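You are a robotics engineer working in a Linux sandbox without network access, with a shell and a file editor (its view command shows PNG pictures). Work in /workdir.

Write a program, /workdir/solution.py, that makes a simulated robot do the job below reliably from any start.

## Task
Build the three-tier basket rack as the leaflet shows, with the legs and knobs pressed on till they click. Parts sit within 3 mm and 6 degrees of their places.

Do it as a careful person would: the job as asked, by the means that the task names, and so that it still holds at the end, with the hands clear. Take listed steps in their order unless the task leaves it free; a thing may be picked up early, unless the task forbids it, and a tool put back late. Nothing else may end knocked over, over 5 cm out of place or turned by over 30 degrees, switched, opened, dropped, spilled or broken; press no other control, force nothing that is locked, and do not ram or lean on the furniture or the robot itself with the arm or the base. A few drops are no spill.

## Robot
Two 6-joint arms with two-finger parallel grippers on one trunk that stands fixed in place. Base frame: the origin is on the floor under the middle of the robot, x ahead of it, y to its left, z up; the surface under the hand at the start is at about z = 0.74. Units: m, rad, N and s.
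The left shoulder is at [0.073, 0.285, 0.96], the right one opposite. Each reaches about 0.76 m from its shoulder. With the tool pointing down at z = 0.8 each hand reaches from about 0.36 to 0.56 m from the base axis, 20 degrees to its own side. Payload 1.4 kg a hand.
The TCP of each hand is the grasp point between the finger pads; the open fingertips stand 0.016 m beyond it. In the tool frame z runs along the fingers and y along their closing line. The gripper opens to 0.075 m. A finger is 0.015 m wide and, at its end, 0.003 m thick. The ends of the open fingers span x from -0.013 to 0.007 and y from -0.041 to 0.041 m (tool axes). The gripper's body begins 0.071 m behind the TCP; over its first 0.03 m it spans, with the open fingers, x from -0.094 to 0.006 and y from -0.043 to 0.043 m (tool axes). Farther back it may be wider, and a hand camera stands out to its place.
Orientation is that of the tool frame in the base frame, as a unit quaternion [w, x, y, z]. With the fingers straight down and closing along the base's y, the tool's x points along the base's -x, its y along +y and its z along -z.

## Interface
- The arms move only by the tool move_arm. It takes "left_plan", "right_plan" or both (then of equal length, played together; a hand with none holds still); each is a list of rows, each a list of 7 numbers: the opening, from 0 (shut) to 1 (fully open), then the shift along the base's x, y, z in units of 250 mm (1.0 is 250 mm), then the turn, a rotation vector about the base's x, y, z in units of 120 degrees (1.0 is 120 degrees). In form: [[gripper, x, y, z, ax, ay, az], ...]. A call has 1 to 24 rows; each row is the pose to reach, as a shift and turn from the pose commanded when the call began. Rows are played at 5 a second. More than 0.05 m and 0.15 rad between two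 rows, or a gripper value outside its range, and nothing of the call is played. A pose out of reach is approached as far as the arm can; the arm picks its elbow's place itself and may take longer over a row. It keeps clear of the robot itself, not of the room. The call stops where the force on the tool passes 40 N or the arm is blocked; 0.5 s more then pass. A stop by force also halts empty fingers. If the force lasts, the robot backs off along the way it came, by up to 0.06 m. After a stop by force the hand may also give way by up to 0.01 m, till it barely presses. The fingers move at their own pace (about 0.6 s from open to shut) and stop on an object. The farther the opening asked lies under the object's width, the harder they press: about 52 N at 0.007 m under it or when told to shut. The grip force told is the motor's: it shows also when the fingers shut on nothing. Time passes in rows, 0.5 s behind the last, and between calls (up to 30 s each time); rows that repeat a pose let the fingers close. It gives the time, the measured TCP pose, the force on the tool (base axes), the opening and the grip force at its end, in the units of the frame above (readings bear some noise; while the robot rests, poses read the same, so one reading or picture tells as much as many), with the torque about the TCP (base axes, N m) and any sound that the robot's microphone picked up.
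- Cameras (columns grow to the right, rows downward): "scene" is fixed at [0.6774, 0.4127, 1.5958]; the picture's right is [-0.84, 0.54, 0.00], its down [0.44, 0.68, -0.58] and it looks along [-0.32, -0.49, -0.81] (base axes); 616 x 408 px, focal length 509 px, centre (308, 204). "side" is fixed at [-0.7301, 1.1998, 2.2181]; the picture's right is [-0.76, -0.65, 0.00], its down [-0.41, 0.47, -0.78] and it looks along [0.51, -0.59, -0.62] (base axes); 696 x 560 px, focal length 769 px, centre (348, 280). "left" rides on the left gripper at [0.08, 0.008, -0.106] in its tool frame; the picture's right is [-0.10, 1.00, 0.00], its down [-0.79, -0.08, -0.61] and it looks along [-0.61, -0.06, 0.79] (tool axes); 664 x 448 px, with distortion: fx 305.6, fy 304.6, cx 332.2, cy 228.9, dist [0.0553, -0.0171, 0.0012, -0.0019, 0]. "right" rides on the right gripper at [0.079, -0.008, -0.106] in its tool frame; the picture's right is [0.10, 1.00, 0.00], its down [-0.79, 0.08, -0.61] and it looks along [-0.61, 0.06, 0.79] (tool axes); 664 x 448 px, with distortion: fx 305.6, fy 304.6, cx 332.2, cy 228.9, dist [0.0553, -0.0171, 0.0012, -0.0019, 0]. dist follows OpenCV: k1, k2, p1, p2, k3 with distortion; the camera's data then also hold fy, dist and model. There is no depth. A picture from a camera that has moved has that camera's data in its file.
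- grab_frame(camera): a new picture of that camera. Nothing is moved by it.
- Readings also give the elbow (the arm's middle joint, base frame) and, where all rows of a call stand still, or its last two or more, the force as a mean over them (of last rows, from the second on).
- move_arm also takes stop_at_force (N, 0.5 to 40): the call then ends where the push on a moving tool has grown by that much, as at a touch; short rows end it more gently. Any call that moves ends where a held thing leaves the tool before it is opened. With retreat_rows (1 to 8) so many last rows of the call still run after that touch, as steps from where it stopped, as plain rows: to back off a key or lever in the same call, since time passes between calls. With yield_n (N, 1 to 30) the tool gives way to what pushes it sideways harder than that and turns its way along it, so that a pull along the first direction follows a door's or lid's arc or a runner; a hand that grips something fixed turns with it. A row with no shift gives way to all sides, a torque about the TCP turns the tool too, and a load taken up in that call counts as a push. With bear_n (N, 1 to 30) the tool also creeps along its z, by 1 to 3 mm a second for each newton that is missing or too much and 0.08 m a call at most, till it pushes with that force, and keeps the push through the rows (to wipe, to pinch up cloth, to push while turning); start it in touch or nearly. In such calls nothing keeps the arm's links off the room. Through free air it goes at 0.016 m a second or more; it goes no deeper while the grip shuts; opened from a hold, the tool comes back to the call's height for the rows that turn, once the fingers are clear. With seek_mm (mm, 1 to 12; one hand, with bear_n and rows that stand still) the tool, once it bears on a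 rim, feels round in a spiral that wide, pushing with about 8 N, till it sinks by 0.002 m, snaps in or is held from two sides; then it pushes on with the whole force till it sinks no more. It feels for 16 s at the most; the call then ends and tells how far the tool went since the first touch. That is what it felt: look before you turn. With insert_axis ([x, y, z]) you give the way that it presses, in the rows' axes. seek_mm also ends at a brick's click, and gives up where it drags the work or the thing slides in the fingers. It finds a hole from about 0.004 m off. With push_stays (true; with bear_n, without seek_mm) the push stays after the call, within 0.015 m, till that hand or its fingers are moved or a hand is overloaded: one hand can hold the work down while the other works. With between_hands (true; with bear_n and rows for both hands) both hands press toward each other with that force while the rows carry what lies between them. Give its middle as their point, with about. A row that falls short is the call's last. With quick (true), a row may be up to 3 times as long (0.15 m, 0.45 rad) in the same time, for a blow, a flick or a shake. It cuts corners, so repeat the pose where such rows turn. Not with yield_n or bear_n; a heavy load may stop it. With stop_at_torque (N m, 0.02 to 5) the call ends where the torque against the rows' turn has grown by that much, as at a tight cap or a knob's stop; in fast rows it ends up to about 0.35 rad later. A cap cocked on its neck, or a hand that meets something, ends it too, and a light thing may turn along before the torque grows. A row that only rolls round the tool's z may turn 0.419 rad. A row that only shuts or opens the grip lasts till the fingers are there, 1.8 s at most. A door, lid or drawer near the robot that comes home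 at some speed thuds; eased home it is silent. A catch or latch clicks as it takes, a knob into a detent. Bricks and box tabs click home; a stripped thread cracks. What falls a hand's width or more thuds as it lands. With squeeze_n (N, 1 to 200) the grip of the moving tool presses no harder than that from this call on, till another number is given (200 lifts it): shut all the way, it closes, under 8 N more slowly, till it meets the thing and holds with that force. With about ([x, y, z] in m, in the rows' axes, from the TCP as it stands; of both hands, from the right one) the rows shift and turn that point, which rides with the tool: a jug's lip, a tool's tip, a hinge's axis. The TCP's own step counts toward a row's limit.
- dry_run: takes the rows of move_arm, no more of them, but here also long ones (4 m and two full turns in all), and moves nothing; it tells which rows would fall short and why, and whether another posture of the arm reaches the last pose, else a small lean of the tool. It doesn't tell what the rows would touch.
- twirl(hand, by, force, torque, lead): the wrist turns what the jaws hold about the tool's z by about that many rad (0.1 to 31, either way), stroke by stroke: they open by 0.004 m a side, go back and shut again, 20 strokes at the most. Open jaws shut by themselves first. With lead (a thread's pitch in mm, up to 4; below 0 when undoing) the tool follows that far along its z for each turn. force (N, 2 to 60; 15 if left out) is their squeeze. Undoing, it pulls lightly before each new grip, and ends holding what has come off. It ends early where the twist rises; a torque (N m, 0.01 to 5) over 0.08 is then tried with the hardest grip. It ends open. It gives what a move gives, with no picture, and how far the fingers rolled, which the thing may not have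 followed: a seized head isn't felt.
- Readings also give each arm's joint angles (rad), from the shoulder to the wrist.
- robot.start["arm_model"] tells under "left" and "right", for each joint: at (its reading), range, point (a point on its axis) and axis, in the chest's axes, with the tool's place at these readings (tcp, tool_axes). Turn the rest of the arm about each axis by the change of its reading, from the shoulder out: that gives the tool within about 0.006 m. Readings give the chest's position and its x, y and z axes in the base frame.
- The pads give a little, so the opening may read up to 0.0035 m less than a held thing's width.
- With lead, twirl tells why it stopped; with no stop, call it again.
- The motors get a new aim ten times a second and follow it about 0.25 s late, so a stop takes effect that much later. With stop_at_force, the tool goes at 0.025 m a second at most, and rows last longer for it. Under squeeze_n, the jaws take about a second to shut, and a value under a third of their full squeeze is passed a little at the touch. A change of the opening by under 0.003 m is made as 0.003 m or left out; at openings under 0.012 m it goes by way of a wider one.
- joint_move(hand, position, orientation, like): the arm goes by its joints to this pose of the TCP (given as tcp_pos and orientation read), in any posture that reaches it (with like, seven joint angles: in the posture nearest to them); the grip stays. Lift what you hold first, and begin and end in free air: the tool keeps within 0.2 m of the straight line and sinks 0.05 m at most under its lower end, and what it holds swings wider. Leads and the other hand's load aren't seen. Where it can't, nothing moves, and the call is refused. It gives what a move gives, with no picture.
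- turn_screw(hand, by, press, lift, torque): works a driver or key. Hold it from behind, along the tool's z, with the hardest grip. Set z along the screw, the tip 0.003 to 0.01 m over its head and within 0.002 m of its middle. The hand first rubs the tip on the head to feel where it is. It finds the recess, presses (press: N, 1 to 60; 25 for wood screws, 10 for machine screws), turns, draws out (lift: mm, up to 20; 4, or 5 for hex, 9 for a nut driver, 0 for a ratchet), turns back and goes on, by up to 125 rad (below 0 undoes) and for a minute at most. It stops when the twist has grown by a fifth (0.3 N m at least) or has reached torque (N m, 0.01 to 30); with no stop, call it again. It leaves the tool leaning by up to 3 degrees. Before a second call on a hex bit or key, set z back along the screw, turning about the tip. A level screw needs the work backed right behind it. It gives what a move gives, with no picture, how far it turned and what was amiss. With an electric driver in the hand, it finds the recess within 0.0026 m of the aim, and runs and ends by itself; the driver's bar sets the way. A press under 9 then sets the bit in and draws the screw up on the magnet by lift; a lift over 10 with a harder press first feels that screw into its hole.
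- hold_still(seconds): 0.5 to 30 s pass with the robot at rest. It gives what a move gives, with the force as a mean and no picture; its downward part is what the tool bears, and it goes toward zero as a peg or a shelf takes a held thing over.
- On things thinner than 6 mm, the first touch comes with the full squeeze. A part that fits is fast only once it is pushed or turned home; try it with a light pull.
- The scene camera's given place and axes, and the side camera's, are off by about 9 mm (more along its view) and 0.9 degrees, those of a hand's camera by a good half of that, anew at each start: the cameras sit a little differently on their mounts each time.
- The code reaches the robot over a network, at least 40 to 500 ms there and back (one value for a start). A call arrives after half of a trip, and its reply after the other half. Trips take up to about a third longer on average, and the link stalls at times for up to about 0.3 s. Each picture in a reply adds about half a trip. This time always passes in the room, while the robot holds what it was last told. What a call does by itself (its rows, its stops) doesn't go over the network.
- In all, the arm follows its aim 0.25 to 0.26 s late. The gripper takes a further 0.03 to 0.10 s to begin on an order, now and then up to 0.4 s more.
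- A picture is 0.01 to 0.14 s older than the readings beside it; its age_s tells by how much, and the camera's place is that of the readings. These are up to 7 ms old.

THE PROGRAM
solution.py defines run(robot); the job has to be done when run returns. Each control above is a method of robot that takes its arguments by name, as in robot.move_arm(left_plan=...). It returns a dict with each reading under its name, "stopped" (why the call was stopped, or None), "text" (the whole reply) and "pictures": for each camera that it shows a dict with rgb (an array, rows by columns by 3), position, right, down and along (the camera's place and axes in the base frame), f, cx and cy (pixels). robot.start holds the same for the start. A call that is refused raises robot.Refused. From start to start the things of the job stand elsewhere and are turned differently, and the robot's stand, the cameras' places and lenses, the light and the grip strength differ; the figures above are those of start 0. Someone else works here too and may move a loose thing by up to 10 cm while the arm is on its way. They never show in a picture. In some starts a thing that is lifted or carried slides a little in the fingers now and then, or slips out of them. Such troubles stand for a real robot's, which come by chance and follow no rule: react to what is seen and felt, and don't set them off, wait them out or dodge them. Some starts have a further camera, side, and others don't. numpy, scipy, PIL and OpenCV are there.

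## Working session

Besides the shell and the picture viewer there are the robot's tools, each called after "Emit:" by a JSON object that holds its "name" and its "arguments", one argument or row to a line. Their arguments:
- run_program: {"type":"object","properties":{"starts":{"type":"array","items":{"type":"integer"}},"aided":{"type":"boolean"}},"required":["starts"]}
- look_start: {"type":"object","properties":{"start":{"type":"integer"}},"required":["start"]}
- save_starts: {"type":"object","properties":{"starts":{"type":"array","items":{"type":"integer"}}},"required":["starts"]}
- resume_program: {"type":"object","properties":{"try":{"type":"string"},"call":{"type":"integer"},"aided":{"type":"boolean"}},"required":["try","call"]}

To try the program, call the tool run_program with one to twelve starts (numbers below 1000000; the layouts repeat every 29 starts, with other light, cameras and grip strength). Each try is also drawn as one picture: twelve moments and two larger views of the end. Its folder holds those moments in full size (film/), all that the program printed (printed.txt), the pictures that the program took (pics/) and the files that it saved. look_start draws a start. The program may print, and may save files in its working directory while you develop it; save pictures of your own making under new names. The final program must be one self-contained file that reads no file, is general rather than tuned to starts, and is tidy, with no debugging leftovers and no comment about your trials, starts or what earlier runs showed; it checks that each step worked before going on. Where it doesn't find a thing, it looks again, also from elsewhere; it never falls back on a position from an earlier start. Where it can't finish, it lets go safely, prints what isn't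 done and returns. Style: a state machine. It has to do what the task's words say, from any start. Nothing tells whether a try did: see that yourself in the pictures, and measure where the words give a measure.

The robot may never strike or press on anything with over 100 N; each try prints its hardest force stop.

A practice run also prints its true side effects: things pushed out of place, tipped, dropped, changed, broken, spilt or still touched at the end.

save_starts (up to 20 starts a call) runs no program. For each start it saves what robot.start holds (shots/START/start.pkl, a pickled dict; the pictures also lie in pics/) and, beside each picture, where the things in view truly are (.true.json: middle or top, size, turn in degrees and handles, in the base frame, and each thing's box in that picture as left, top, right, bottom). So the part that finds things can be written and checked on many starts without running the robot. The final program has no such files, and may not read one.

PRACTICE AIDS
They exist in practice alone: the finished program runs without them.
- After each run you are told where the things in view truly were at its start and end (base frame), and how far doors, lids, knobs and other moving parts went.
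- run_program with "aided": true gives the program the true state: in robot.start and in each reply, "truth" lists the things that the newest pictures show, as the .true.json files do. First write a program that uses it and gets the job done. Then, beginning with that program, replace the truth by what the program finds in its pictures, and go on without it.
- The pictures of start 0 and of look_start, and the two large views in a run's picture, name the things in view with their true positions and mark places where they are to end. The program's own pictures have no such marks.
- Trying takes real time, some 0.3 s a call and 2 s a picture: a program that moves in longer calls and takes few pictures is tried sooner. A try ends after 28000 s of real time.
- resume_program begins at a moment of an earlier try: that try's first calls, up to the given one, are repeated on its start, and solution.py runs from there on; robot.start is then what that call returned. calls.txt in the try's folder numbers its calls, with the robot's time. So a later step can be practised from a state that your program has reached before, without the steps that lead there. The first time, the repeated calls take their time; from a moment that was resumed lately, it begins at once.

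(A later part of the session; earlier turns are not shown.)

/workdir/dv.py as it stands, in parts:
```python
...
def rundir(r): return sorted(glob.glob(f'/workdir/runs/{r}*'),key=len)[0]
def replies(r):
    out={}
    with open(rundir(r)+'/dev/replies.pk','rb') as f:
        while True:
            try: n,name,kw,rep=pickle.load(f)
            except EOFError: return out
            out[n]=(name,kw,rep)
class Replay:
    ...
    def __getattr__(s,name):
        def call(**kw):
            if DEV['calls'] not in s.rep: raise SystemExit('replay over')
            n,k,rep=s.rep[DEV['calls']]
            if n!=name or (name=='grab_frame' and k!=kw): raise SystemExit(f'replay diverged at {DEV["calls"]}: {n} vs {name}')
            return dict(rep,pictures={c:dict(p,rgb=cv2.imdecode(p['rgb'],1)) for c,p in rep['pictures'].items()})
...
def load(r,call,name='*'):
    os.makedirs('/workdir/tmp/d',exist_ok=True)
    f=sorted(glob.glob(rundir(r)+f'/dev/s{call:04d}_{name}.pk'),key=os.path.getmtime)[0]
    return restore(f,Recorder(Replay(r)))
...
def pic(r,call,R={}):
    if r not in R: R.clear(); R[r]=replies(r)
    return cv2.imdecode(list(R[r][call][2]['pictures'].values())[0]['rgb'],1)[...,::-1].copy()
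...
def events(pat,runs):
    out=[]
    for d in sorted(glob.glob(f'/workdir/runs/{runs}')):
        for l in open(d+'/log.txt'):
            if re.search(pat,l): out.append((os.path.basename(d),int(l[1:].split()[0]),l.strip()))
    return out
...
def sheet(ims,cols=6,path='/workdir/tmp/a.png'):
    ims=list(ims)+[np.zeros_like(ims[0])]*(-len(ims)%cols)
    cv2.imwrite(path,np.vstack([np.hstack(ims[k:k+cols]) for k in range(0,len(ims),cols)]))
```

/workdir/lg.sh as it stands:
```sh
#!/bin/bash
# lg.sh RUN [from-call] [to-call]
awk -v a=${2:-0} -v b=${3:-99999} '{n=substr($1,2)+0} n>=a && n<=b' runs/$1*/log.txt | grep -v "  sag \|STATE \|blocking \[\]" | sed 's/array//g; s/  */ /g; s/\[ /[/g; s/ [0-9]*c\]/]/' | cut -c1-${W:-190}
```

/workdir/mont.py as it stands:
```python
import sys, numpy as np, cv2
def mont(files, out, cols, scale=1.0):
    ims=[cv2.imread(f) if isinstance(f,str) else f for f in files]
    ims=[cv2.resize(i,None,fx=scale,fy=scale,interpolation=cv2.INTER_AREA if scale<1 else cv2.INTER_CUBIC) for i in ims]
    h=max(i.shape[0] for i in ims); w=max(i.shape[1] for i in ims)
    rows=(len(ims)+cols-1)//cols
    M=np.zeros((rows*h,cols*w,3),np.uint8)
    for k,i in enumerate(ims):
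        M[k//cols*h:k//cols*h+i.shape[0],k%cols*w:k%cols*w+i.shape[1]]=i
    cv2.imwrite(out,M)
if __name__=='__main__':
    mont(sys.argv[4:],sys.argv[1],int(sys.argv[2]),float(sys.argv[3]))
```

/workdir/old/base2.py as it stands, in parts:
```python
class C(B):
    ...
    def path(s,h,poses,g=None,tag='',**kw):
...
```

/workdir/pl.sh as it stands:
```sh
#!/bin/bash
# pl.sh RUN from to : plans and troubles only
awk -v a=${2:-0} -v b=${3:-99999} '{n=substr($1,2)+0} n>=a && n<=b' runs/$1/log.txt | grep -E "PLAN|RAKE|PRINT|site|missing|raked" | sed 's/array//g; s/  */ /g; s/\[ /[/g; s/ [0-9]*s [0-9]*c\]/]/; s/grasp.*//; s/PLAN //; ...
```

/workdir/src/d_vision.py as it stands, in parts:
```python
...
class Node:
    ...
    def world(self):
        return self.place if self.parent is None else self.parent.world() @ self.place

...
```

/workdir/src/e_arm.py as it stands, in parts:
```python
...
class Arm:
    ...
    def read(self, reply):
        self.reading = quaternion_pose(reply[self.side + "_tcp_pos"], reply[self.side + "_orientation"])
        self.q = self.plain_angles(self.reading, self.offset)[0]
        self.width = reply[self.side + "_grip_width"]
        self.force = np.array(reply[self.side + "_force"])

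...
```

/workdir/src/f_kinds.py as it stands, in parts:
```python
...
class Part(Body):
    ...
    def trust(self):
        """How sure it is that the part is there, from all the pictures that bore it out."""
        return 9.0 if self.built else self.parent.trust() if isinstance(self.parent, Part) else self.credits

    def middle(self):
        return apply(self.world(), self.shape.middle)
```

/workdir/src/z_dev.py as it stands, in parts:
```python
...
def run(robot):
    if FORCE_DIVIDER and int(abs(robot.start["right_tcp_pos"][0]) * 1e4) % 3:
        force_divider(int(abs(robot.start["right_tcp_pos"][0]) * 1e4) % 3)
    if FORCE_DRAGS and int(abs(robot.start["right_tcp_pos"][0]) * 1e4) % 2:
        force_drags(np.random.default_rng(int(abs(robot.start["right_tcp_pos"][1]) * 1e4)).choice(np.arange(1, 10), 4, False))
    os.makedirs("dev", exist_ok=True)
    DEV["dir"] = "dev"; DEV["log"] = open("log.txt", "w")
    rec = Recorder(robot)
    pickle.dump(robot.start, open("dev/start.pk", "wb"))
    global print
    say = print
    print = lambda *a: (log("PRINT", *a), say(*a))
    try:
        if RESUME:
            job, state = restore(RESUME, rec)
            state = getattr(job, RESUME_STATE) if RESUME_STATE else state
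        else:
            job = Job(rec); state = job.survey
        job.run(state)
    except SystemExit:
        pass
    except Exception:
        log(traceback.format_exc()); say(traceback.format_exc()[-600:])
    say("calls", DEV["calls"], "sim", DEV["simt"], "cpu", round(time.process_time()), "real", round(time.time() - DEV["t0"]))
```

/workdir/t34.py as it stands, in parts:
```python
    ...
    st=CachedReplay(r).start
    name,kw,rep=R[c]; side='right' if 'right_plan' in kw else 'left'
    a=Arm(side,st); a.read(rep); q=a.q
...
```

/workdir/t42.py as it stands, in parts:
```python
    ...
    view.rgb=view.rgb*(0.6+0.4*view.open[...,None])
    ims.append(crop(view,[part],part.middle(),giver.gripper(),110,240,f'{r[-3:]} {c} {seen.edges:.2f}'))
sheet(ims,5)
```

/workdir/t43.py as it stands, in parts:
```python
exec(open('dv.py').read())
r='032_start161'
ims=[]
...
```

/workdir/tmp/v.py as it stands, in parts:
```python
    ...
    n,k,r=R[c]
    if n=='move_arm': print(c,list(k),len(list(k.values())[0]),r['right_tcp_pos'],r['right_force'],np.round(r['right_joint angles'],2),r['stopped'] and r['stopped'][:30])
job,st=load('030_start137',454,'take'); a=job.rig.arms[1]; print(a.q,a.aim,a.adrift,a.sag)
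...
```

```bash
cd /workdir; cat > t44.py <<'E'
exec(open('dv.py').read())
r='032_start161'
import glob
for f in sorted(glob.glob(rundir(r)+'/dev/s0[01]*_decide.pk')):
    c=int(os.path.basename(f)[1:5])
    job,st=load(r,c,'decide')
    print(c,[( (p.middle()*1e3).round(),round(p.trust(),2),round(math.degrees(math.atan2(p.world()[1,2],p.world()[0,2]))),round(p.distance,2)) for p in job.world.parts if p.kind is LEG and not p.built and np.linalg.norm(p.middle()[:2]-[.51,.227])<.05])
ims=[cv2.resize(pic(r,c),(498,336)) for c in (45,458,472)]
R=replies(r); cs=[c for c in R if R[c][0]=='grab_frame' and 472<c<530][:9]
ims+=[cv2.resize(pic(r,c),(498,336)) for c in cs]
print(cs)
sheet(ims,3)
E
python3 t44.py
```

```text
30 []
45 [(array([510., 227., 750.]), np.float64(1.14), 98, 0.2)]
54 [(array([510., 227., 750.]), np.float64(1.14), 98, 0.2)]
59 [(array([510., 227., 750.]), np.float64(1.14), 98, 0.2)]
64 [(array([510., 227., 750.]), np.float64(1.14), 98, 0.2)]
78 [(array([510., 227., 750.]), np.float64(1.3), 98, 0.2)]
94 [(array([510., 227., 750.]), np.float64(1.52), 98, 0.2)]
97 [(array([510., 227., 750.]), np.float64(1.52), 98, 0.2)]
105 [(array([510., 227., 750.]), np.float64(1.52), 98, 0.2)]
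112 [(array([510., 227., 750.]), np.float64(1.52), 98, 0.2)]
114 [(array([510., 227., 750.]), np.float64(1.52), 98, 0.2)]
118 [(array([510., 227., 750.]), np.float64(1.52), 98, 0.2)]
123 [(array([510., 227., 750.]), np.float64(1.52), 98, 0.2)]
130 [(array([510., 227., 750.]), np.float64(1.52), 98, 0.2), (array([526., 244., 750.]), np.float64(0.21), 98, np.float64(0.52))]
134 [(array([510., 227., 750.]), np.float64(1.52), 98, 0.2), (array([526., 244., 750.]), np.float64(0.21), 98, np.float64(0.52))]
144 [(array([510., 227., 750.]), np.float64(1.52), 98, 0.2), (array([526., 244., 750.]), np.float64(0.21), 98, np.float64(0.52))]
153 [(array([510., 227., 750.]), np.float64(1.52), 98, 0.2), (array([517., 232., 750.]), np.float64(0.21), 97, np.float64(0.61))]
155 [(array([510., 227., 750.]), np.float64(1.52), 98, 0.2), (array([515., 239., 750.]), np.float64(0.21), 96, np.float64(0.58))]
167 [(array([510., 227., 750.]), np.float64(1.52), 98, 0.2), (array([515., 239., 750.]), np.float64(0.21), 96, np.float64(0.58))]
188 [(array([510., 227., 750.]), np.float64(1.52), 98, 0.2), (array([511., 228., 750.]), np.float64(0.21), 96, np.float64(0.42))]
[474, 476, 478, 482, 485, 487, 489, 492, 494]
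```

View /workdir/tmp/a.png

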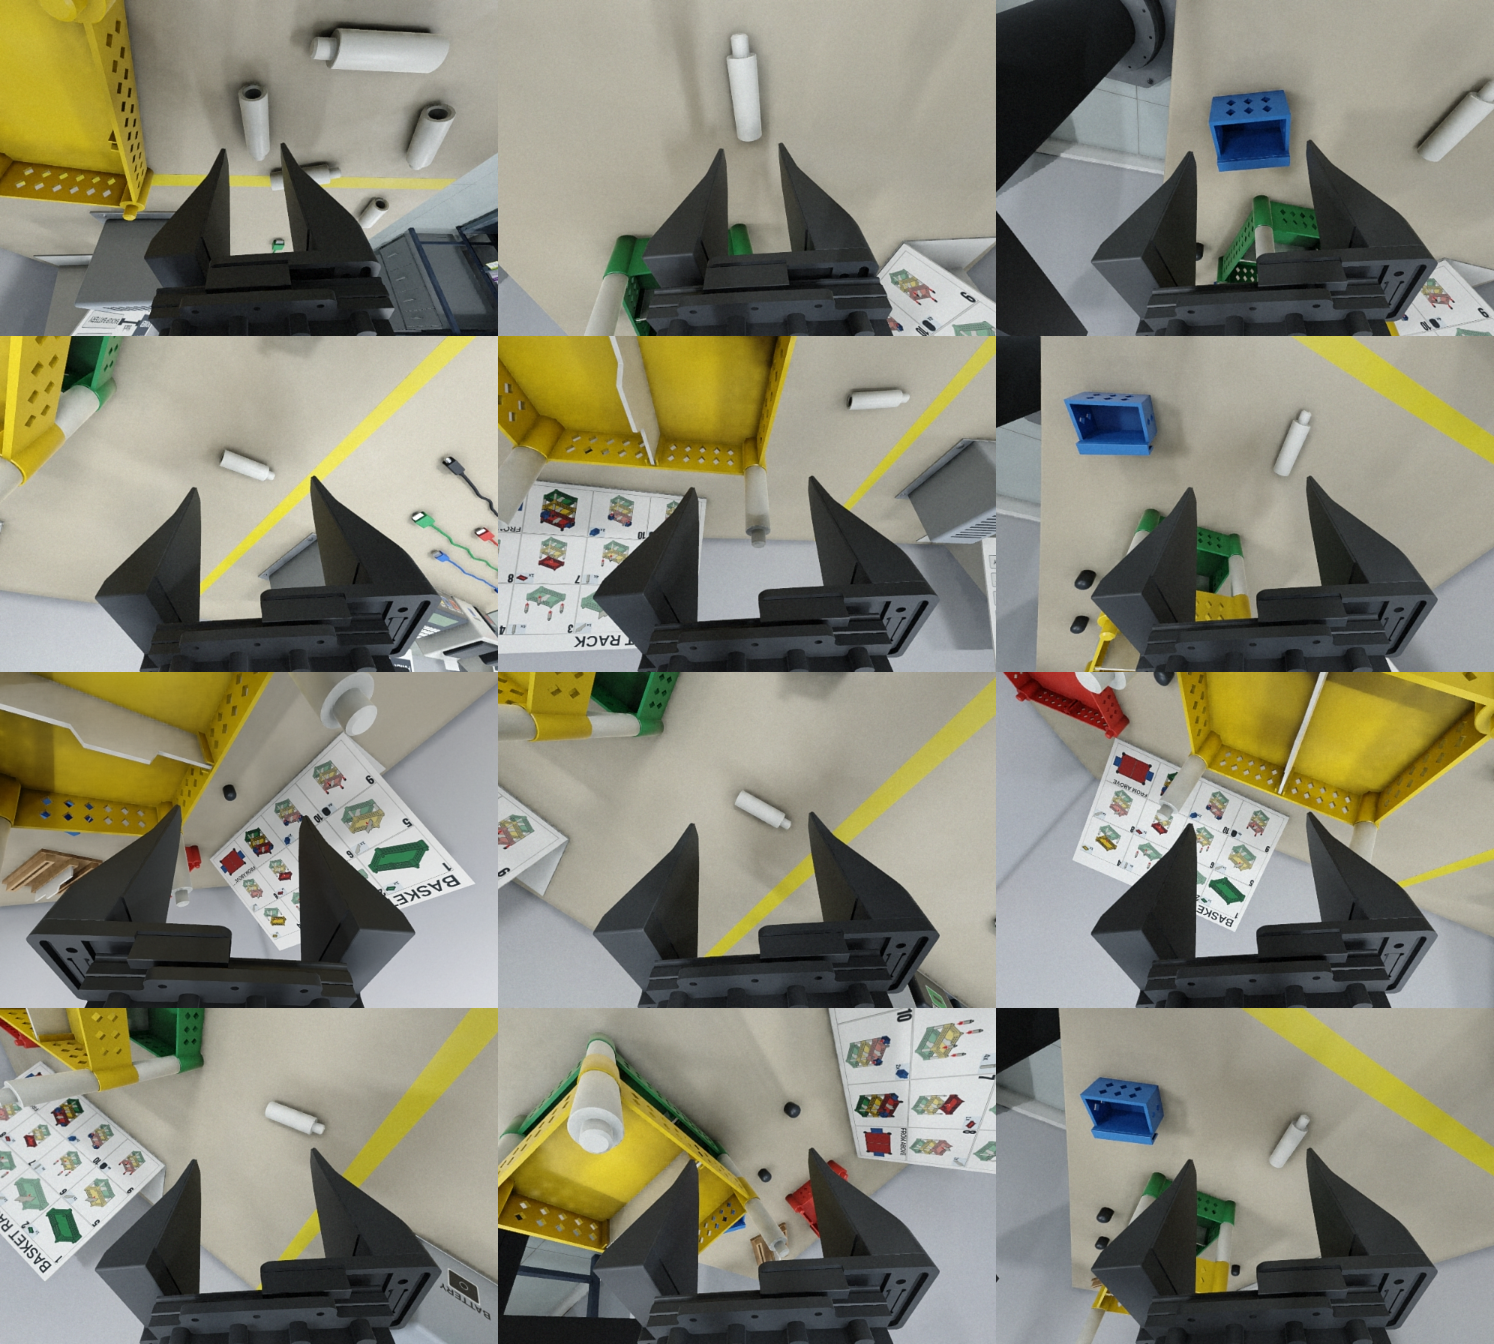

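```bash
cd /workdir; W=200 ./lg.sh 032_start161 45 167 | grep -v "sag\|STATE\|missing" | cut -c1-170 | head -90
```

```text
[45 119s] focus leg shown 1.00 score 0.86 edges 0.86 [-2.34 -1.34 0. 0. 0. -0.07] [-0. 0. -0.72 -0.16 0.06 0. ]
[45 119s] aside basket inf
[45 119s] PLAN RAKE cup [660. -20.] r c4.5 at[696. -3. 772.] tilt50 roll70 pull35 beyond51
[50 134s] focus cup shown 1.00 score 0.93 edges 0.97 [11.62 10.68 0. -0. 0. 0.37] [-0. -0. -1.64 -0.13 0.14 0. ]
[52 142s] raked [3.72 1.29 5.57 0.47 -0.68 -0.08] [11.1 4.4 -3.1]
[54 145s] aside basket inf
[54 145s] PLAN RAKE cup [665. -12.] r c4.7 at[694. 1. 772.] tilt47 roll-64 pull35 beyond42
[56 154s] TEXT stopped in row 11 (right hand): the force on the tool passed its limit at 40 N (the readings are from after the stop); the commanded pose is now the measur
[57 155s] TEXT stopped in row 2 (right hand): the force on the tool passed its limit at 40 N (the readings are from after the stop); the commanded pose is now the measure
[58 157s] TEXT stopped in row 4 (right hand): the force on the tool passed its limit at 40 N (the readings are from after the stop); the commanded pose is now the measure
[59 160s] PRINT the right arm was stopped: stopped in row 4 (right hand): the force on the tool passed its limit at 40 N (the readings are from after the stop); the comma
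[64 170s] site [0.46 -0.02] 90.0
[64 170s] aside leg 5.3562339863556465
[64 170s] PLAN white leg l c0.7 at[479. 68. 760.] tilt0 -> spot l c0.6 at[445. 369. 760.] tilt0 grasp [-11. 0. 48.] [1. 0. 0.]
[67 187s] focus leg shown 1.00 score 0.88 edges 0.81 [0.92 0.78 0. -0. 0. -0.12] [0. 0. -0.77 0.19 -0.07 -0. ]
[67 187s] restance [1. 0.74 0. 0. 0. -0.12]
[68 190s] at grasp [2.06 1.64 1.44 0.22 0.23 0.11]
[69 192s] closed 18.5 20.0
[73 201s] held leg shown 0.83 score 0.89 edges 0.91 [1.33 -0.23 0.78 0.13 -0.37 -0.38]
[75 205s] laid [3.7 1.97 -1.34 -0.45 -0.33 -0.12]
[78 208s] focus leg shown 1.00 score 0.98 edges 0.94 [1.57 1.57 0. -0. -0. 0.13] [0. 0. -0.09 0.04 -0.01 -0. ]
[78 208s] site [0.46 -0.02] 90.0
[78 208s] PLAN green basket r c0.5 at[398. -79. 772.] tilt18 -> spot r c0.6 at[457. 77. 772.] tilt18 grasp [93. 2. 32.] [0. -0.31 -0.95]
[82 220s] focus basket shown 0.64 score 0.93 edges 0.92 [-0.7 2.87 -0. 0. -0. 0.17] [0. -0. 0.09 -0.12 0.17 -0. ]
[82 220s] restance [-0.66 2.59 0. 0. -0. 0.17]
[83 224s] at grasp [-0.81 -1.24 2.38 -0.06 0.16 -0.1 ]
[84 226s] closed 2.6 3.0
[86 227s] held basket shown 0.34 score 0.89 edges 0.84 [0.15 0.01 0.16 -0.02 -0.06 -0.13]
[89 234s] held basket shown 0.33 score 0.90 edges 0.84 [0.17 -0.03 -0.38 -0.31 0.06 -0.05]
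[91 238s] laid [0.58 0.7 2.34 0.37 -0.12 0.01]
[94 241s] focus basket shown 0.66 score 0.92 edges 0.90 [-2.34 0.11 0. 0. -0. 0.03] [0. -0. -4. -0.21 0.56 0. ]
[94 241s] aside cup 6.339016858077939
[94 241s] PLAN blue cup r c1.3 at[650. -30. 771.] tilt45 -> spot r c1.3 at[407. -328. 771.] tilt45 grasp [23. 3. 31.] [-0.71 0. -0.71]
[97 253s] focus cup shown 0.98 score 0.89 edges 0.91 [12.21 -1.99 0. -0. 0. 8.12] [-0. 0. -0.9 0.13 0.12 -0. ]
[97 253s] PRINT there is no room to grip the cup that way
[97 253s] PLAN RAKE cup [678. -14.] r c3.9 at[716. 4. 771.] tilt50 roll100 pull60 beyond53
[101 263s] focus cup shown 0.94 score 0.99 edges 0.99 [13.81 5.12 0. -0. 0. 0.17] [-0. -0. -2.18 -0.03 0.21 0. ]
[103 272s] raked [2.91 1.42 10.54 0.77 -1.21 -0.22] [7.1 2.6 -1.7]
[105 275s] PLAN RAKE cup [675. -16.] r c3.9 at[714. 2. 771.] tilt50 roll100 pull60 beyond54
[107 280s] focus cup shown 0.95 score 0.98 edges 0.97 [9.26 4.47 0. -0. 0. 0.52] [-0. -0. -1.75 -0.03 0.08 0. ]
[110 290s] raked [9.12 3.36 24.78 1.72 -3.87 0.04] [4.4 2. -1.7]
[112 292s] PLAN RAKE cup [669. -19.] r c3.8 at[710. -1. 772.] tilt47 roll100 pull60 beyond55
[114 297s] focus cup shown 1.00 score 0.01 edges 0.07 [0.56 0.08 0. 0. 0. -0.34] [-0. -0. -0.01 -0. 0. 0. ]
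[114 297s] PRINT the cup can't be made out where it was
[118 308s] PLAN RAKE cup [671. -16.] r c4.3 at[712. 2. 772.] tilt47 roll-94 pull60 beyond55
[120 317s] TEXT stopped in row 19 (right hand): the force on the tool passed its limit at 40 N (the readings are from after the stop); the commanded pose is now the measu
[121 318s] TEXT stopped in row 2 (right hand): the force on the tool passed its limit at 40 N (the readings are from after the stop); the commanded pose is now the measur
[122 320s] TEXT stopped in row 1 (right hand): the force on the tool passed its limit at 40 N (the readings are from after the stop); the commanded pose is now the measur
[123 322s] PRINT the right arm was stopped: stopped in row 1 (right hand): the force on the tool passed its limit at 40 N (the readings are from after the stop); the comm
[125 326s] TEXT stopped in row 7 (right hand): the force on the tool passed its limit at 40 N (the readings are from after the stop); the commanded pose is now the measur
[134 351s] PLAN RAKE cup [669. -19.] l c4.6 at[695. -32. 771.] tilt53 roll95 pull35 beyond41
[139 365s] focus cup shown 0.78 score 0.89 edges 0.97 [-4.29 -3.28 0. -0. -0. -0.54] [0. -0. -1.72 0.26 0.13 -0. ]
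[142 377s] raked [15.58 -2.28 19.16 -1.87 -4.63 -0.36] [6.5 -3.7 0. ]
[144 380s] aside cup 6.580506133705636
[144 380s] PLAN blue cup r c1.6 at[607. -14. 772.] tilt36 -> spot r c1.2 at[316. -306. 772.] tilt36 grasp [23. 3. 32.] [-0.59 0. -0.81]
[149 393s] focus cup shown 1.00 score 0.96 edges 0.96 [4.38 4.21 0. -0. -0. 0.29] [-0. -0. -2.12 -0.08 0.25 -0. ]
[149 393s] restance [4.49 4.17 0. 0. 0. 0.29]
[150 398s] at grasp [3.5 -0.73 7.95 0.05 -0.67 -0.21]
[151 399s] homed [-2.9 -1.45 -14.67 -0.4 0.72 -0.01]
[151 399s] closed 58.8 43.1
[153 402s] PRINT the fingers didn't get the cup
[153 402s] aside cup 6.220541550062007
[153 402s] PLAN blue cup r c1.8 at[633. 24. 771.] tilt45 -> spot r c1.8 at[346. -317. 771.] tilt45 grasp [-17. 3. 31.] [-0.71 0. -0.71]
[155 407s] focus cup shown 1.00 score 0.94 edges 0.92 [-1.29 1.45 0. -0. -0. -2.21] [0. -0. -1.98 0.02 0.32 -0. ]
[155 407s] PRINT there is no room to grip the cup that way
[155 407s] PLAN RAKE cup [622. 11.] l c4.2 at[651. -4. 773.] tilt35 roll-99 pull35 beyond41
[157 417s] TEXT left hand out of reach, approached as far as the arm can: row 19 (row 19: the arm is stretched; short by 0.007 m and 0.017 rad)
[162 427s] focus cup shown 1.00 score 0.98 edges 0.98 [-3.28 -3.76 0. 0. 0. -0.09] [0. 0. -1.77 -0.02 -0.22 -0. ]
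[165 438s] raked [8.74 -3.91 14.25 -1.06 -2.43 0.13] [7.2 -3.8 -0.1]
[167 441s] aside cup 5.899811703398133
[167 441s] PLAN blue cup l c1.1 at[581. 27. 771.] tilt27 -> spot l c0.9 at[490. 386. 771.] tilt27 grasp [0. -14. 31.] [0. 0.45 -0.89]
[167 441s] clearing [-0.06 0.01 19.96]
```

```bash
cd /workdir; grep -h -B1 -A0 homed runs/032_*/log.txt | grep -v "^--" | cut -c1-90 | head -90; grep -c clearing runs/032_*/log.txt | tr '\n' ' '
```

```text
[279 690s 87c] at grasp [-1.4   0.57 -2.71  0.18  0.14  0.07]
[280 691s 87c]   homed [-2.86  1.08 -5.97  0.22  0.61  0.21]
[281 692s 87c]   homed [-2.    0.67  0.19  0.12  0.13 -0.18]
[461 1108s 115c] at grasp [-1.99  0.07 -4.46  0.02  0.41 -0.18]
[462 1109s 115c]   homed [ 1.37 -0.17  5.12 -0.02 -0.22  0.13]
[463 1110s 115c]   homed [-1.99  0.87 -5.35  0.08  0.38 -0.05]
[607 1424s 132c] at grasp [ 0.39  0.09  3.05 -0.   -0.1   0.17]
[608 1425s 132c]   homed [ 0.86 -0.7   0.03  0.19 -0.16 -0.03]
[326 824s 134c] at grasp [ 1.55 -0.75  3.93 -0.36 -0.37 -0.01]
[327 825s 134c]   homed [-0.68 -1.45 -0.94 -0.13  0.1  -0.06]
[594 1389s 180c] at grasp [-0.61 -1.6   2.56 -0.38 -0.14  0.28]
[595 1390s 180c]   homed [-1.53 -0.64 -0.3  -0.15  0.   -0.15]
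[46 122s 26c] at grasp [ 1.89 -1.5   2.61 -0.23 -0.34  0.07]
[47 124s 26c]   homed [ 1.89 -1.68  1.01 -0.34 -0.35  0.07]
[76 191s 32c] at grasp [ 3.87  4.03 10.44  0.55 -1.34  0.18]
[77 193s 32c]   homed [ 0.12  0.5  -1.22  0.1  -0.17  0.01]
[578 1428s 156c] at grasp [-0.58  0.2  -3.34  0.03  0.29 -0.  ]
[579 1429s 156c]   homed [-0.59 -0.51 -2.62  0.01  0.18 -0.  ]
[87 228s 57c] at grasp [ 1.66 -0.63  4.61  0.09 -0.47 -0.08]
[88 229s 57c]   homed [ 0.8   0.85  1.92 -0.03 -0.28  0.04]
[305 749s 127c] at grasp [-1.31 -0.52  3.24  0.31 -0.03 -0.05]
[306 750s 127c]   homed [ 1.89  0.97  2.9   0.49 -0.82 -0.14]
[307 751s 127c]   homed [ 0.59 -0.34  1.36  0.13 -0.32 -0.08]
[101 271s 53c] at grasp [ 1.53 -1.36  2.58 -0.44 -0.52  0.24]
[102 272s 53c]   homed [-0.13  0.56 -0.53  0.11  0.03 -0.03]
[117 306s 54c] at grasp [-1.35 -0.63 -3.36 -0.1   0.09 -0.12]
[118 307s 54c]   homed [ 0.96  0.08  1.74  0.12 -0.13  0.02]
[150 398s 57c] at grasp [ 3.5  -0.73  7.95  0.05 -0.67 -0.21]
[151 399s 57c]   homed [ -2.9   -1.45 -14.67  -0.4    0.72  -0.01]
[176 465s 61c] at grasp [ 4.13 -1.04 10.07 -0.52 -0.57  0.13]
[177 466s 61c]   homed [ 3.23 -0.89  5.85 -0.22 -0.76  0.2 ]
[178 467s 61c]   homed [-0.99  1.19 -2.95  0.27  0.45  0.03]
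[401 1002s 117c] at grasp [ 0.14  0.77  3.2   0.18 -0.67  0.29]
[402 1003s 117c]   homed [-0.56  0.28  2.23  0.07 -0.27  0.3 ]
[462 1153s 130c] at grasp [ 0.58 -1.79  2.97  0.05 -0.09 -0.11]
[463 1154s 130c]   homed [ 0.5  -0.32  2.66 -0.07 -0.12 -0.12]
[144 310s 48c] at grasp [ 1.19  2.9   1.63  0.45 -0.36 -0.08]
[145 311s 48c]   homed [ 1.58  2.79  1.25  0.48 -0.51 -0.03]
[146 312s 48c]   homed [ 0.5   1.91  1.63  0.17 -0.26  0.12]
[198 433s 60c] at grasp [ 2.07 -0.64  2.27 -0.36 -0.61 -0.03]
[199 434s 60c]   homed [ 0.31 -0.14  0.73 -0.13 -0.13 -0.07]
[265 579s 74c] at grasp [-2.75 -1.17 -4.38  0.23  0.39  0.07]
[266 580s 74c]   homed [-1.59 -0.75 -0.56  0.23  0.38 -0.29]
[441 948s 99c] at grasp [ 1.64  0.81  3.01 -0.13 -0.32 -0.31]
[442 949s 99c]   homed [-0.41  0.48 -1.43 -0.13  0.11 -0.22]
[579 1219s 115c] at grasp [ 2.1  -0.32  2.2  -0.13 -0.36  0.14]
[580 1220s 115c]   homed [ 3.   -0.21  1.43 -0.28 -0.65  0.13]
[581 1221s 115c]   homed [ 0.61 -0.34  2.04  0.14 -0.05  0.03]
[630 1317s 120c] at grasp [-3.91  1.01 -5.89 -0.27  0.67  0.17]
[631 1318s 120c]   homed [-1.76  0.07  2.94 -0.1   0.    0.04]
[632 1319s 120c]   homed [ 0.53  0.76  2.8   0.06 -0.29  0.25]
[63 172s 40c] at grasp [ 1.24 -1.38  6.79 -0.12 -0.45 -0.07]
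[64 174s 40c]   homed [ 1.95 -1.49  1.96 -0.38 -0.53 -0.02]
[65 174s 40c]   homed [-1.46  0.16 -0.57  0.15  0.26  0.03]
[381 972s 145c] at grasp [-2.41 -1.62 -0.94  0.04  0.62 -0.17]
[382 973s 145c]   homed [ 0.59 -0.85  0.28 -0.21 -0.35  0.02]
[71 180s 35c] at grasp [ 0.91  2.54  4.01  0.25 -0.74  0.06]
[72 181s 35c]   homed [ 1.32  0.74  3.43  0.27 -0.52 -0.05]
[73 182s 35c]   homed [ 0.65  0.24  1.7  -0.11 -0.07 -0.05]
[410 981s 128c] at grasp [-1.67 -1.34 -2.25  0.16 -0.08 -0.07]
[411 982s 128c]   homed [-1.85 -1.14 -2.67 -0.01  0.35  0.02]
[412 983s 128c]   homed [-0.46 -0.45 -0.36  0.13 -0.09  0.04]
[92 251s 51c] at grasp [ 2.37  1.69  1.59 -0.11 -0.43  0.27]
[93 252s 51c]   homed [ 1.77  0.29  0.48  0.14 -0.39  0.06]
[335 802s 126c] at grasp [-0.87  0.81  2.92  0.21 -0.31 -0.28]
[336 803s 126c]   homed [-0.58  0.2   1.83  0.11 -0.26 -0.02]
[517 1196s 158c] at grasp [-3.39 -0.87 -1.54 -0.07  0.36 -0.11]
[518 1197s 158c]   homed [-2.16  0.49 -0.89 -0.06 -0.09  0.12]
[236 585s 128c] at grasp [ 1.52 -1.4   2.57 -0.13 -0.6  -0.08]
[237 586s 128c]   homed [ 1.61 -1.78  1.23 -0.03 -0.54 -0.06]
[259 637s 139c] at grasp [ 1.86 -0.56  2.4  -0.53 -0.29  0.12]
[260 637s 139c]   homed [ 0.45 -0.36  0.04  0.03 -0.09 -0.04]
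[291 704s 151c] at grasp [ 2.47 -1.43  3.1  -0.2  -0.48  0.07]
[292 705s 151c]   homed [ 4.68 -2.48  8.45 -0.44 -1.08  0.07]
[293 706s 151c]   homed [ 4.3  -2.57  7.01 -0.38 -0.93  0.08]
runs/032_start146/log.txt:0 runs/032_start153/log.txt:2 runs/032_start154/log.txt:0 runs/032_start156/log.txt:4 runs/032_start157/log.txt:0 runs/032_start159/log.txt:1 runs/032_start161/log.txt:1 runs/032_start162/log.txt:1 runs/032_start163/log.txt:2 runs/032_start164/log.txt:0 runs/032_start165/log.txt:2 runs/032_start168/log.txt:10 
```

```bash
cd /workdir; cat > t44.py <<'E'
exec(open('dv.py').read())
r='032_start161'
R=replies(r); cs=[c for c in R if R[c][0]=='grab_frame' and 45<c<168 and c in (50,54,97,101,105,107,112,114,139,144,149,155)]
ims=[cv2.resize(pic(r,c),(498,336)) for c in cs]
for im,c in zip(ims,cs): cv2.putText(im,str(c),(5,20),0,.7,(0,0,255),2)
sheet(ims,3)
for c in list(range(50,54))+list(range(101,112)):
    if R[c][0]!='grab_frame': x=R[c][2]; print(c,len(R[c][1]['right_plan']),np.array(x['right_tcp_pos'])*1e3,x['right_force'],np.round(x['right_joint angles'],2))
E
python3 t44.py
```

```text
51 13 [713.4  17.1 837.6] [-3.6, 0.0, 0.4] [0.37 1.38 0.   0.6  0.18 1.48 1.57]
52 19 [687.9   4.7 810.1] [11.1, 4.4, -3.1] [ 0.37  1.24  0.    1.03 -0.14  1.48  1.57]
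53 11 [682.3   3.5 838.6] [2.3, 0.6, -1.0] [ 0.37  1.15  0.    1.06 -0.06  1.48  1.57]
102 8 [720.6  11.6 840.2] [-4.9, -1.5, -0.2] [0.36 1.38 0.   0.62 0.15 1.48 1.74]
103 24 [671.7 -11.6 816.9] [7.1, 2.6, -1.7] [ 0.35  1.13  0.    1.27 -0.28  1.48  1.75]
104 10 [666.1 -14.7 842.7] [1.6, 0.5, -1.0] [ 0.35  1.04  0.    1.29 -0.19  1.48  1.74]
106 12 [716.2   7.  837.6] [-3.8, -1.1, -1.3] [0.36 1.34 0.   0.7  0.13 1.48 1.75]
108 9 [722.4  11.5 842. ] [6.8, 2.7, -0.2] [0.36 1.39 0.   0.6  0.16 1.48 1.74]
109 24 [679.6  -8.5 827.1] [11.7, 4.4, -3.9] [ 0.35  1.14  0.    1.23 -0.29  1.48  1.75]
110 1 [676.7  -9.7 831.6] [4.4, 2.0, -1.7] [ 0.35  1.12  0.    1.27 -0.32  1.48  1.74]
111 10 [666.5 -13.6 841.4] [0.9, 0.2, -0.5] [ 0.35  1.05  0.    1.29 -0.19  1.48  1.74]
```

View /workdir/tmp/a.png

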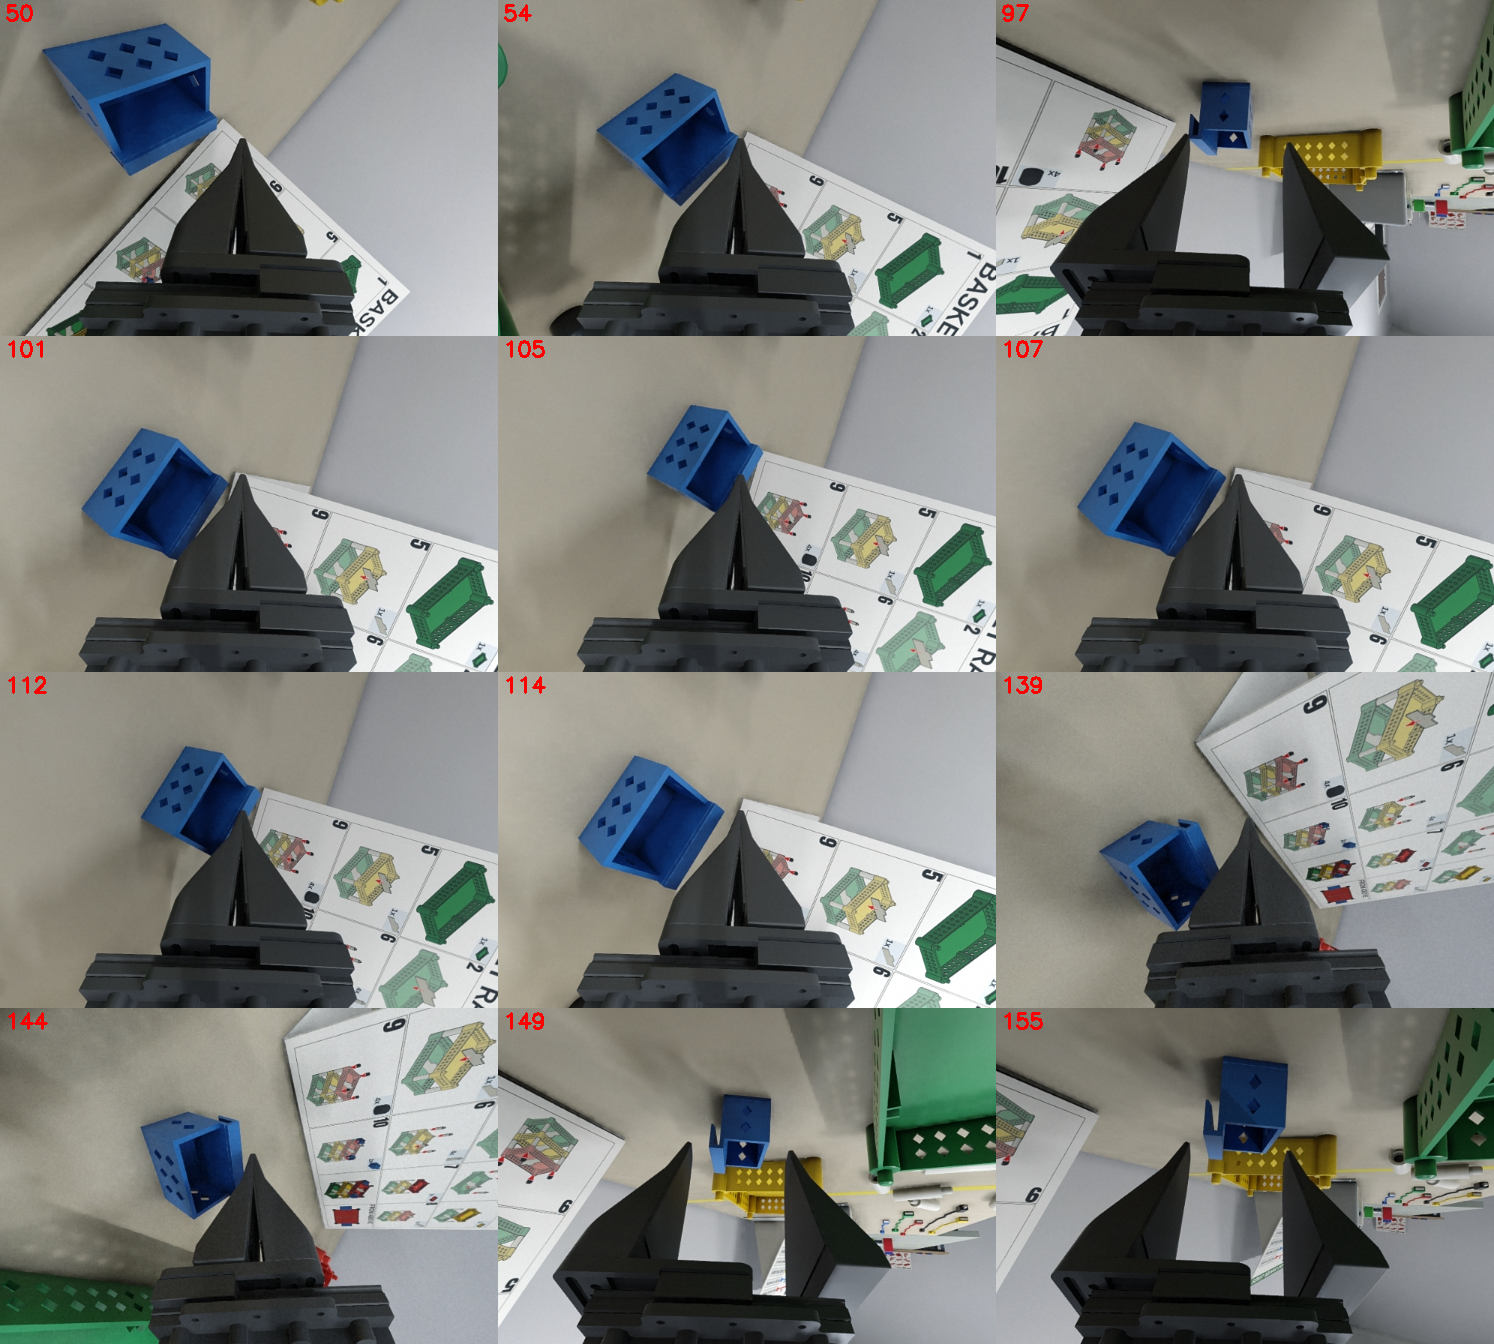

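```bash
cd /workdir; for s in 164 165 156 163; do echo == $s; ./pl.sh 032_start$s | grep -B2 -A1 PRINT | cut -c1-150; done
```

```text
== 164
[111] blue cup r c0.5 at[572 -34 767] tilt27 -> spot r c0.7 at[508 -355 767] tilt27 
[124] leg l c1.0 at[549 87 760] tilt0 -> P -> SEAT r c0.2 at[489 -76 832] tilt18 
[128] PRINT there is no room to grip the leg that way
[128] leg l c1.1 at[559 97 760] tilt10 -> P -> SEAT r c0.2 at[489 -76 832] tilt18 
[161] leg l c0.9 at[576 159 760] tilt0 -> P -> SEAT r c0.4 at[488 101 831] tilt36 
[165] PRINT there is no room to grip the leg that way
[165] leg l c0.9 at[387 239 760] tilt27 -> SEAT l c1.3 at[481 108 814] tilt63 
[186] leg l c0.9 at[360 423 760] tilt27 -> SEAT l c1.3 at[365 -66 814] tilt63 
[205] leg l c1.0 at[451 306 760] tilt27 -> SEAT l c1.4 at[364 115 834] tilt63 
[208] PRINT there is no room to grip the leg that way
[208] leg l c1.4 at[456 275 760] tilt27 -> SEAT l c1.5 at[364 115 803] tilt63 
--
[332] leg l c1.4 at[435 194 757] tilt36 -> SEAT l c2.8 at[360 101 920] tilt54 
[349] leg l c1.2 at[576 147 760] tilt10 -> P -> SEAT r c0.4 at[363 -74 939] tilt18 
[353] PRINT there is no room to grip the leg that way
[353] leg l c1.3 at[585 184 760] tilt10 -> spot l c0.6 at[462 288 760] tilt0 
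[355] PRINT there is no room to grip the leg that way
[355] leg l c2.4 at[585 185 760] tilt13 -> spot l c0.7 at[487 283 760] tilt9 
--
[554] blue cup l c0.5 at[272 -211 768] tilt18 -> spot l c0.5 at[415 273 768] tilt18 
[570] blue cup l c0.5 at[429 276 766] tilt36 -> SEAT l c0.9 at[423 134 968] tilt36 
[590] PRINT The rack is built.
== 165
[51] site [0.46 -0 ] 90.0
[51] black knob r c0.5 at[405 -68 759] tilt0 -> spot r c0.5 at[505 -174 759] tilt0 
[55] PRINT there is no room to grip the knob that way
   searches x2
--
[139] site [0.43 -0 ] 90.0
[139] leg l c1.0 at[585 94 760] tilt10 -> spot l c0.6 at[424 309 760] tilt0 
[150] PRINT the leg has slid in the fingers
[150] leg l c0.0 at[434 316 791] tilt3 -> spot l c0.8 at[421 245 769] tilt26 
[158] site [0.43 -0 ] 90.0
[158] RAKE leg [649 -27] r c4.5 at[663 -20 758] tilt38 roll-65 pull35 beyond24
[163] PRINT there is no room to rake the leg nearer
[163] site [0.43 -0 ] 90.0
--
[270] leg l c0.9 at[360 388 760] tilt27 -> SEAT l c1.5 at[484 101 803] tilt63 
[289] leg l c0.5 at[338 300 760] tilt0 -> P -> SEAT r c0.2 at[367 90 832] tilt18 
[297] PRINT the leg has slid in the fingers
[297] leg l c0.0 at[331 189 847] tilt38 -> P -> SEAT r c0.2 at[368 -89 832] tilt18 
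--
[462] leg l c1.0 at[479 429 760] tilt27 -> SEAT l c1.2 at[356 -82 927] tilt63 
[479] leg r c1.1 at[617 -130 758] tilt27 -> P -> SEAT l c0.4 at[360 92 934] tilt36 
[489] PRINT the leg in the fingers can't be made out
[489] leg r c0.0 at[316 -167 833] tilt48 -> SEAT r c3.5 at[355 93 900] tilt63 
[494] PRINT the leg has slid in the fingers
[494] leg r c0.0 at[354 90 943] tilt62 -> spot r c0.3 at[329 193 779] tilt10 
[502] leg l c1.1 at[358 193 760] tilt27 -> SEAT l c1.3 at[354 96 936] tilt63 
[506] PRINT there is no room to grip the leg that way
[506] leg l c0.8 at[317 201 760] tilt9 -> P -> SEAT r c0.3 at[361 88 934] tilt27 
--
[673] blue cup l c0.4 at[390 337 768] tilt18 -> SEAT l c0.6 at[417 127 973] tilt18 
[690] blue cup r c0.3 at[377 -388 768] tilt9 -> SEAT r c2.8 at[422 -114 972] tilt9 
[711] PRINT The rack is built.
== 156
[368] raked [6.18 -3.35 7.12 -0.9 -1.61 -0.1 ] [11.2 -4.8 -2.4]
[370] leg l c0.8 at[557 88 759] tilt18 -> spot l c0.8 at[490 161 759] tilt18 
[380] PRINT the leg has slid in the fingers
[380] leg l c0.0 at[489 161 776] tilt18 -> spot l c0.5 at[437 190 760] tilt29 
--
[699] blue cup l c0.6 at[506 270 767] tilt27 -> SEAT l c0.5 at[416 114 972] tilt27 
[720] blue cup r c0.7 at[554 -287 767] tilt27 -> SEAT r c0.5 at[415 -145 971] tilt27 
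[741] PRINT The rack is built.
== 163
[43] leg r c1.4 at[618 -103 757] tilt36 -> spot r c1.4 at[412 -292 757] tilt36 
[57] leg l c2.2 at[628 40 757] tilt36 -> spot l c2.3 at[423 292 757] tilt36 
[60] PRINT there is no room to grip the leg that way
[60] site [0.46 -0.05] 90.0
[60] leg l c3.3 at[639 39 757] tilt36 -> spot l c2.3 at[432 232 757] tilt36 
[70] PRINT the leg has slid in the fingers
[70] leg l c0.0 at[431 233 776] tilt36 -> spot l c0.8 at[413 245 758] tilt36 
--
[101] site [0.46 -0.06] 90.0
[101] RAKE leg [650 -42] r c4.4 at[664 -36 758] tilt38 roll68 pull35 beyond23
[105] PRINT the leg can't be made out where it was
   searches x1
--
[615] blue cup l c0.7 at[421 365 766] tilt36 -> SEAT l c0.9 at[456 77 969] tilt36 
[633] blue cup r c0.8 at[368 -214 766] tilt36 -> SEAT r c1.7 at[457 -159 970] tilt36 
[657] PRINT The rack is built.
```

```bash
cd /workdir; cat > t44.py <<'E'
exec(open('dv.py').read())
ims=[]
for r,cs in (('032_start165',(150,297,489,494,506)),('032_start156',(380,)),('032_start163',(70,105)),('032_start162',None),('032_start164',(165,208,353))):
    if cs is None: cs=[c for _,c,l in events('PRINT the leg',r)]
    for c in cs:
        fs=sorted(glob.glob(rundir(r)+f'/dev/v{c:04d}_*.jpg'))
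        im=cv2.imread(fs[-1]) if fs else cv2.resize(pic(r,c),None,fx=1.5,fy=1.5)
        im=im[60:510,250:750].copy(); cv2.putText(im,f'{r[-3:]} {c}',(5,20),0,.7,(0,0,255),2); ims.append(cv2.resize(im,(375,338)))
sheet(ims,4)
E
python3 t44.py; for x in "165 140 158" "165 289 298" "165 479 507" "156 370 381" "163 60 71"; do set -- $x; echo == $1; W=150 ./lg.sh 032_start$1 $2 $3 | grep "focus\|held\|turned\|at grasp\|homed\|closed\|PLAN"; done
```

```text
== 165
[144 370s] focus leg shown 1.00 score 0.94 edges 0.85 [-0.59 -2.41 0. 0. -0. -0.23] [-0. -0. -0.67 -0.21 0.07 -0. ]
[145 374s] at grasp [2.2 -0.75 0.75 -0.32 -0.39 0.12]
[146 376s] closed 19.2 20.0
[150 386s] held leg shown 0.76 score 0.91 edges 0.95 [10.06 -0.01 14.88 -0. -24.13 0.04]
[150 386s] PLAN white leg l c0.0 at[434. 316. 791.] tilt3 -> spot l c0.8 at[421. 245. 769.] tilt26 grasp [19. 0. 6.] [-0.91 -0. 0.41]
[153 395s] held leg shown 0.74 score 0.94 edges 0.91 [1.86 -0.01 -0.18 0.06 -5.85 -0.09]
[158 402s] focus leg shown 1.00 score 0.94 edges 0.97 [2.04 0.2 0. 0. 0. 0.24] [-0. 0. -0.57 -0.17 -0.01 0. ]
[158 402s] PLAN RAKE leg [649. -27.] r c4.5 at[663. -20. 758.] tilt38 roll-65 pull35 beyond24
== 165
[289 696s] PLAN white leg l c0.5 at[338. 300. 760.] tilt0 -> pass l c0.3 at[331. 189. 849.] tilt38 r c0.4 at[321. 160. 859.] tilt57 -> SEAT r c0.2 at[
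[291 705s] focus leg shown 1.00 score 0.98 edges 0.98 [1.24 -0.21 -0. -0. -0. -0.02] [0. -0. 0.16 0. 0.03 -0. ]
[292 708s] at grasp [-0.11 -1.15 -0.85 -0.08 -0.23 -0.06]
[293 710s] closed 19.2 20.0
[297 717s] held leg shown 0.74 score 0.87 edges 0.83 [2.61 -0.06 2.35 0.05 -12.54 -0.16]
[297 717s] PLAN white leg l c0.0 at[331. 189. 847.] tilt38 -> pass l c0.3 at[371. 171. 863.] tilt38 r c0.4 at[360. 138. 866.] tilt71 -> SEAT r c0.2 at
== 165
[479 1104s] PLAN white leg r c1.1 at[617. -130. 758.] tilt27 -> pass r c0.3 at[318. -167. 835.] tilt48 l c0.4 at[298. -156. 862.] tilt56 -> SEAT l c0.
[483 1115s] focus leg shown 1.00 score 0.90 edges 0.85 [-2.38 1.57 0. -0. 0. 0.06] [0. 0. -1.53 0.13 -0.33 0. ]
[484 1118s] at grasp [1.05 -1.08 -0.26 0.03 -0.21 -0.21]
[485 1120s] closed 18.5 20.0
[489 1127s] held leg shown 0.73 score 0.44 edges 0.45 [0. 0. 0. 0. 0. 0.]
[489 1127s] turned shown 0.88 score 0.46 edges 0.47
[489 1127s] PLAN white leg r c0.0 at[316. -167. 833.] tilt48 -> SEAT r c3.5 at[355. 93. 900.] tilt63 grasp [7. 0. 17.] [-0.89 0. -0.46]
[493 1140s] held leg shown 0.89 score 0.74 edges 0.62 [-1.52 0.18 21.59 -0.06 -29.01 0.11]
[493 1140s] turned shown 0.80 score 0.54 edges 0.49
[494 1143s] PLAN white leg r c0.0 at[354. 90. 943.] tilt62 -> spot r c0.3 at[329. 193. 779.] tilt10 grasp [29. -1. 18.] [-1. -0. 0.03]
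[497 1151s] held leg shown 0.91 score 0.74 edges 0.63 [-0.39 -0.01 1.83 0.01 -1.99 0.1 ]
[497 1151s] turned shown 0.89 score 0.62 edges 0.62
[502 1157s] focus leg shown 1.00 score 0.90 edges 0.83 [-7.19 0.38 0. -0. -0. 3.48] [-0. 0. -3.52 0.07 0.22 0. ]
[502 1157s] PLAN white leg l c1.1 at[358. 193. 760.] tilt27 -> SEAT l c1.3 at[354. 96. 936.] tilt63 grasp [-11. 0. 52.] [0.89 0. -0.45]
[506 1170s] focus leg shown 1.00 score 0.95 edges 0.92 [3.45 -2.04 0. -0. -0. -0.14] [0. -0. -0.98 -0.01 -0.03 0. ]
[506 1170s] PLAN white leg l c0.8 at[317. 201. 760.] tilt9 -> pass l c0.2 at[310. -159. 830.] tilt70 r c0.6 at[309. -192. 860.] tilt48 -> SEAT r c0.3 
== 156
[370 940s] PLAN white leg l c0.8 at[557. 88. 759.] tilt18 -> spot l c0.8 at[490. 161. 759.] tilt18 grasp [9. 0. 55.] [-0.95 0. -0.31]
[375 952s] focus leg shown 1.00 score 0.90 edges 0.87 [-0.14 0.19 0. 0. 0. 0.21] [0. -0. -2.37 -0.05 -0.12 -0. ]
[376 956s] at grasp [0.6 -1.16 -1.03 -0.06 -0.23 -0.08]
[377 958s] closed 18.700000000000003 20.0
[380 963s] held leg shown 0.54 score 0.52 edges 0.62 [-2.27 -0.12 3.12 0.37 10.94 0.7 ]
[380 963s] turned shown 0.47 score 0.35 edges 0.40
[380 963s] PLAN white leg l c0.0 at[489. 161. 776.] tilt18 -> spot l c0.5 at[437. 190. 760.] tilt29 grasp [10. 0. 57.] [-0.87 0.01 -0.49]
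== 163
[60 161s] focus leg shown 1.00 score 0.87 edges 0.87 [70.59 -9.92 0. -0. 0. 180.01] [0. -0. -0.94 0.01 0.1 -0. ]
[60 161s] PLAN white leg l c3.3 at[639. 39. 757.] tilt36 -> spot l c2.3 at[432. 232. 757.] tilt36 grasp [7. 0. 62.] [-0.81 0. -0.59]
[62 169s] focus leg shown 1.00 score 0.88 edges 0.87 [1.2 1.01 0. -0. -0. 0.14] [0. -0. -1.52 0. -0.02 0. ]
[63 172s] at grasp [1.24 -1.38 6.79 -0.12 -0.45 -0.07]
[64 174s] homed [1.95 -1.49 1.96 -0.38 -0.53 -0.02]
[65 174s] homed [-1.46 0.16 -0.57 0.15 0.26 0.03]
[66 176s] closed 18.599999999999998 20.0
[70 184s] held leg shown 0.64 score 0.69 edges 0.77 [-7.28 -0.15 6.36 0.84 -0.36 1.08]
[70 184s] turned shown 0.51 score 0.58 edges 0.58
[70 184s] PLAN white leg l c0.0 at[431. 233. 776.] tilt36 -> spot l c0.8 at[413. 245. 758.] tilt36 grasp [8. -1. 72.] [-0.81 0.01 -0.58]Traceback (most recent call last):
  File "/workdir/t44.py", line 7, in <module>
    im=cv2.imread(fs[-1]) if fs else cv2.resize(pic(r,c),None,fx=1.5,fy=1.5)
                                                ~~~^^^^^
  File "<string>", line 36, in pic
IndexError: list index out of range
```

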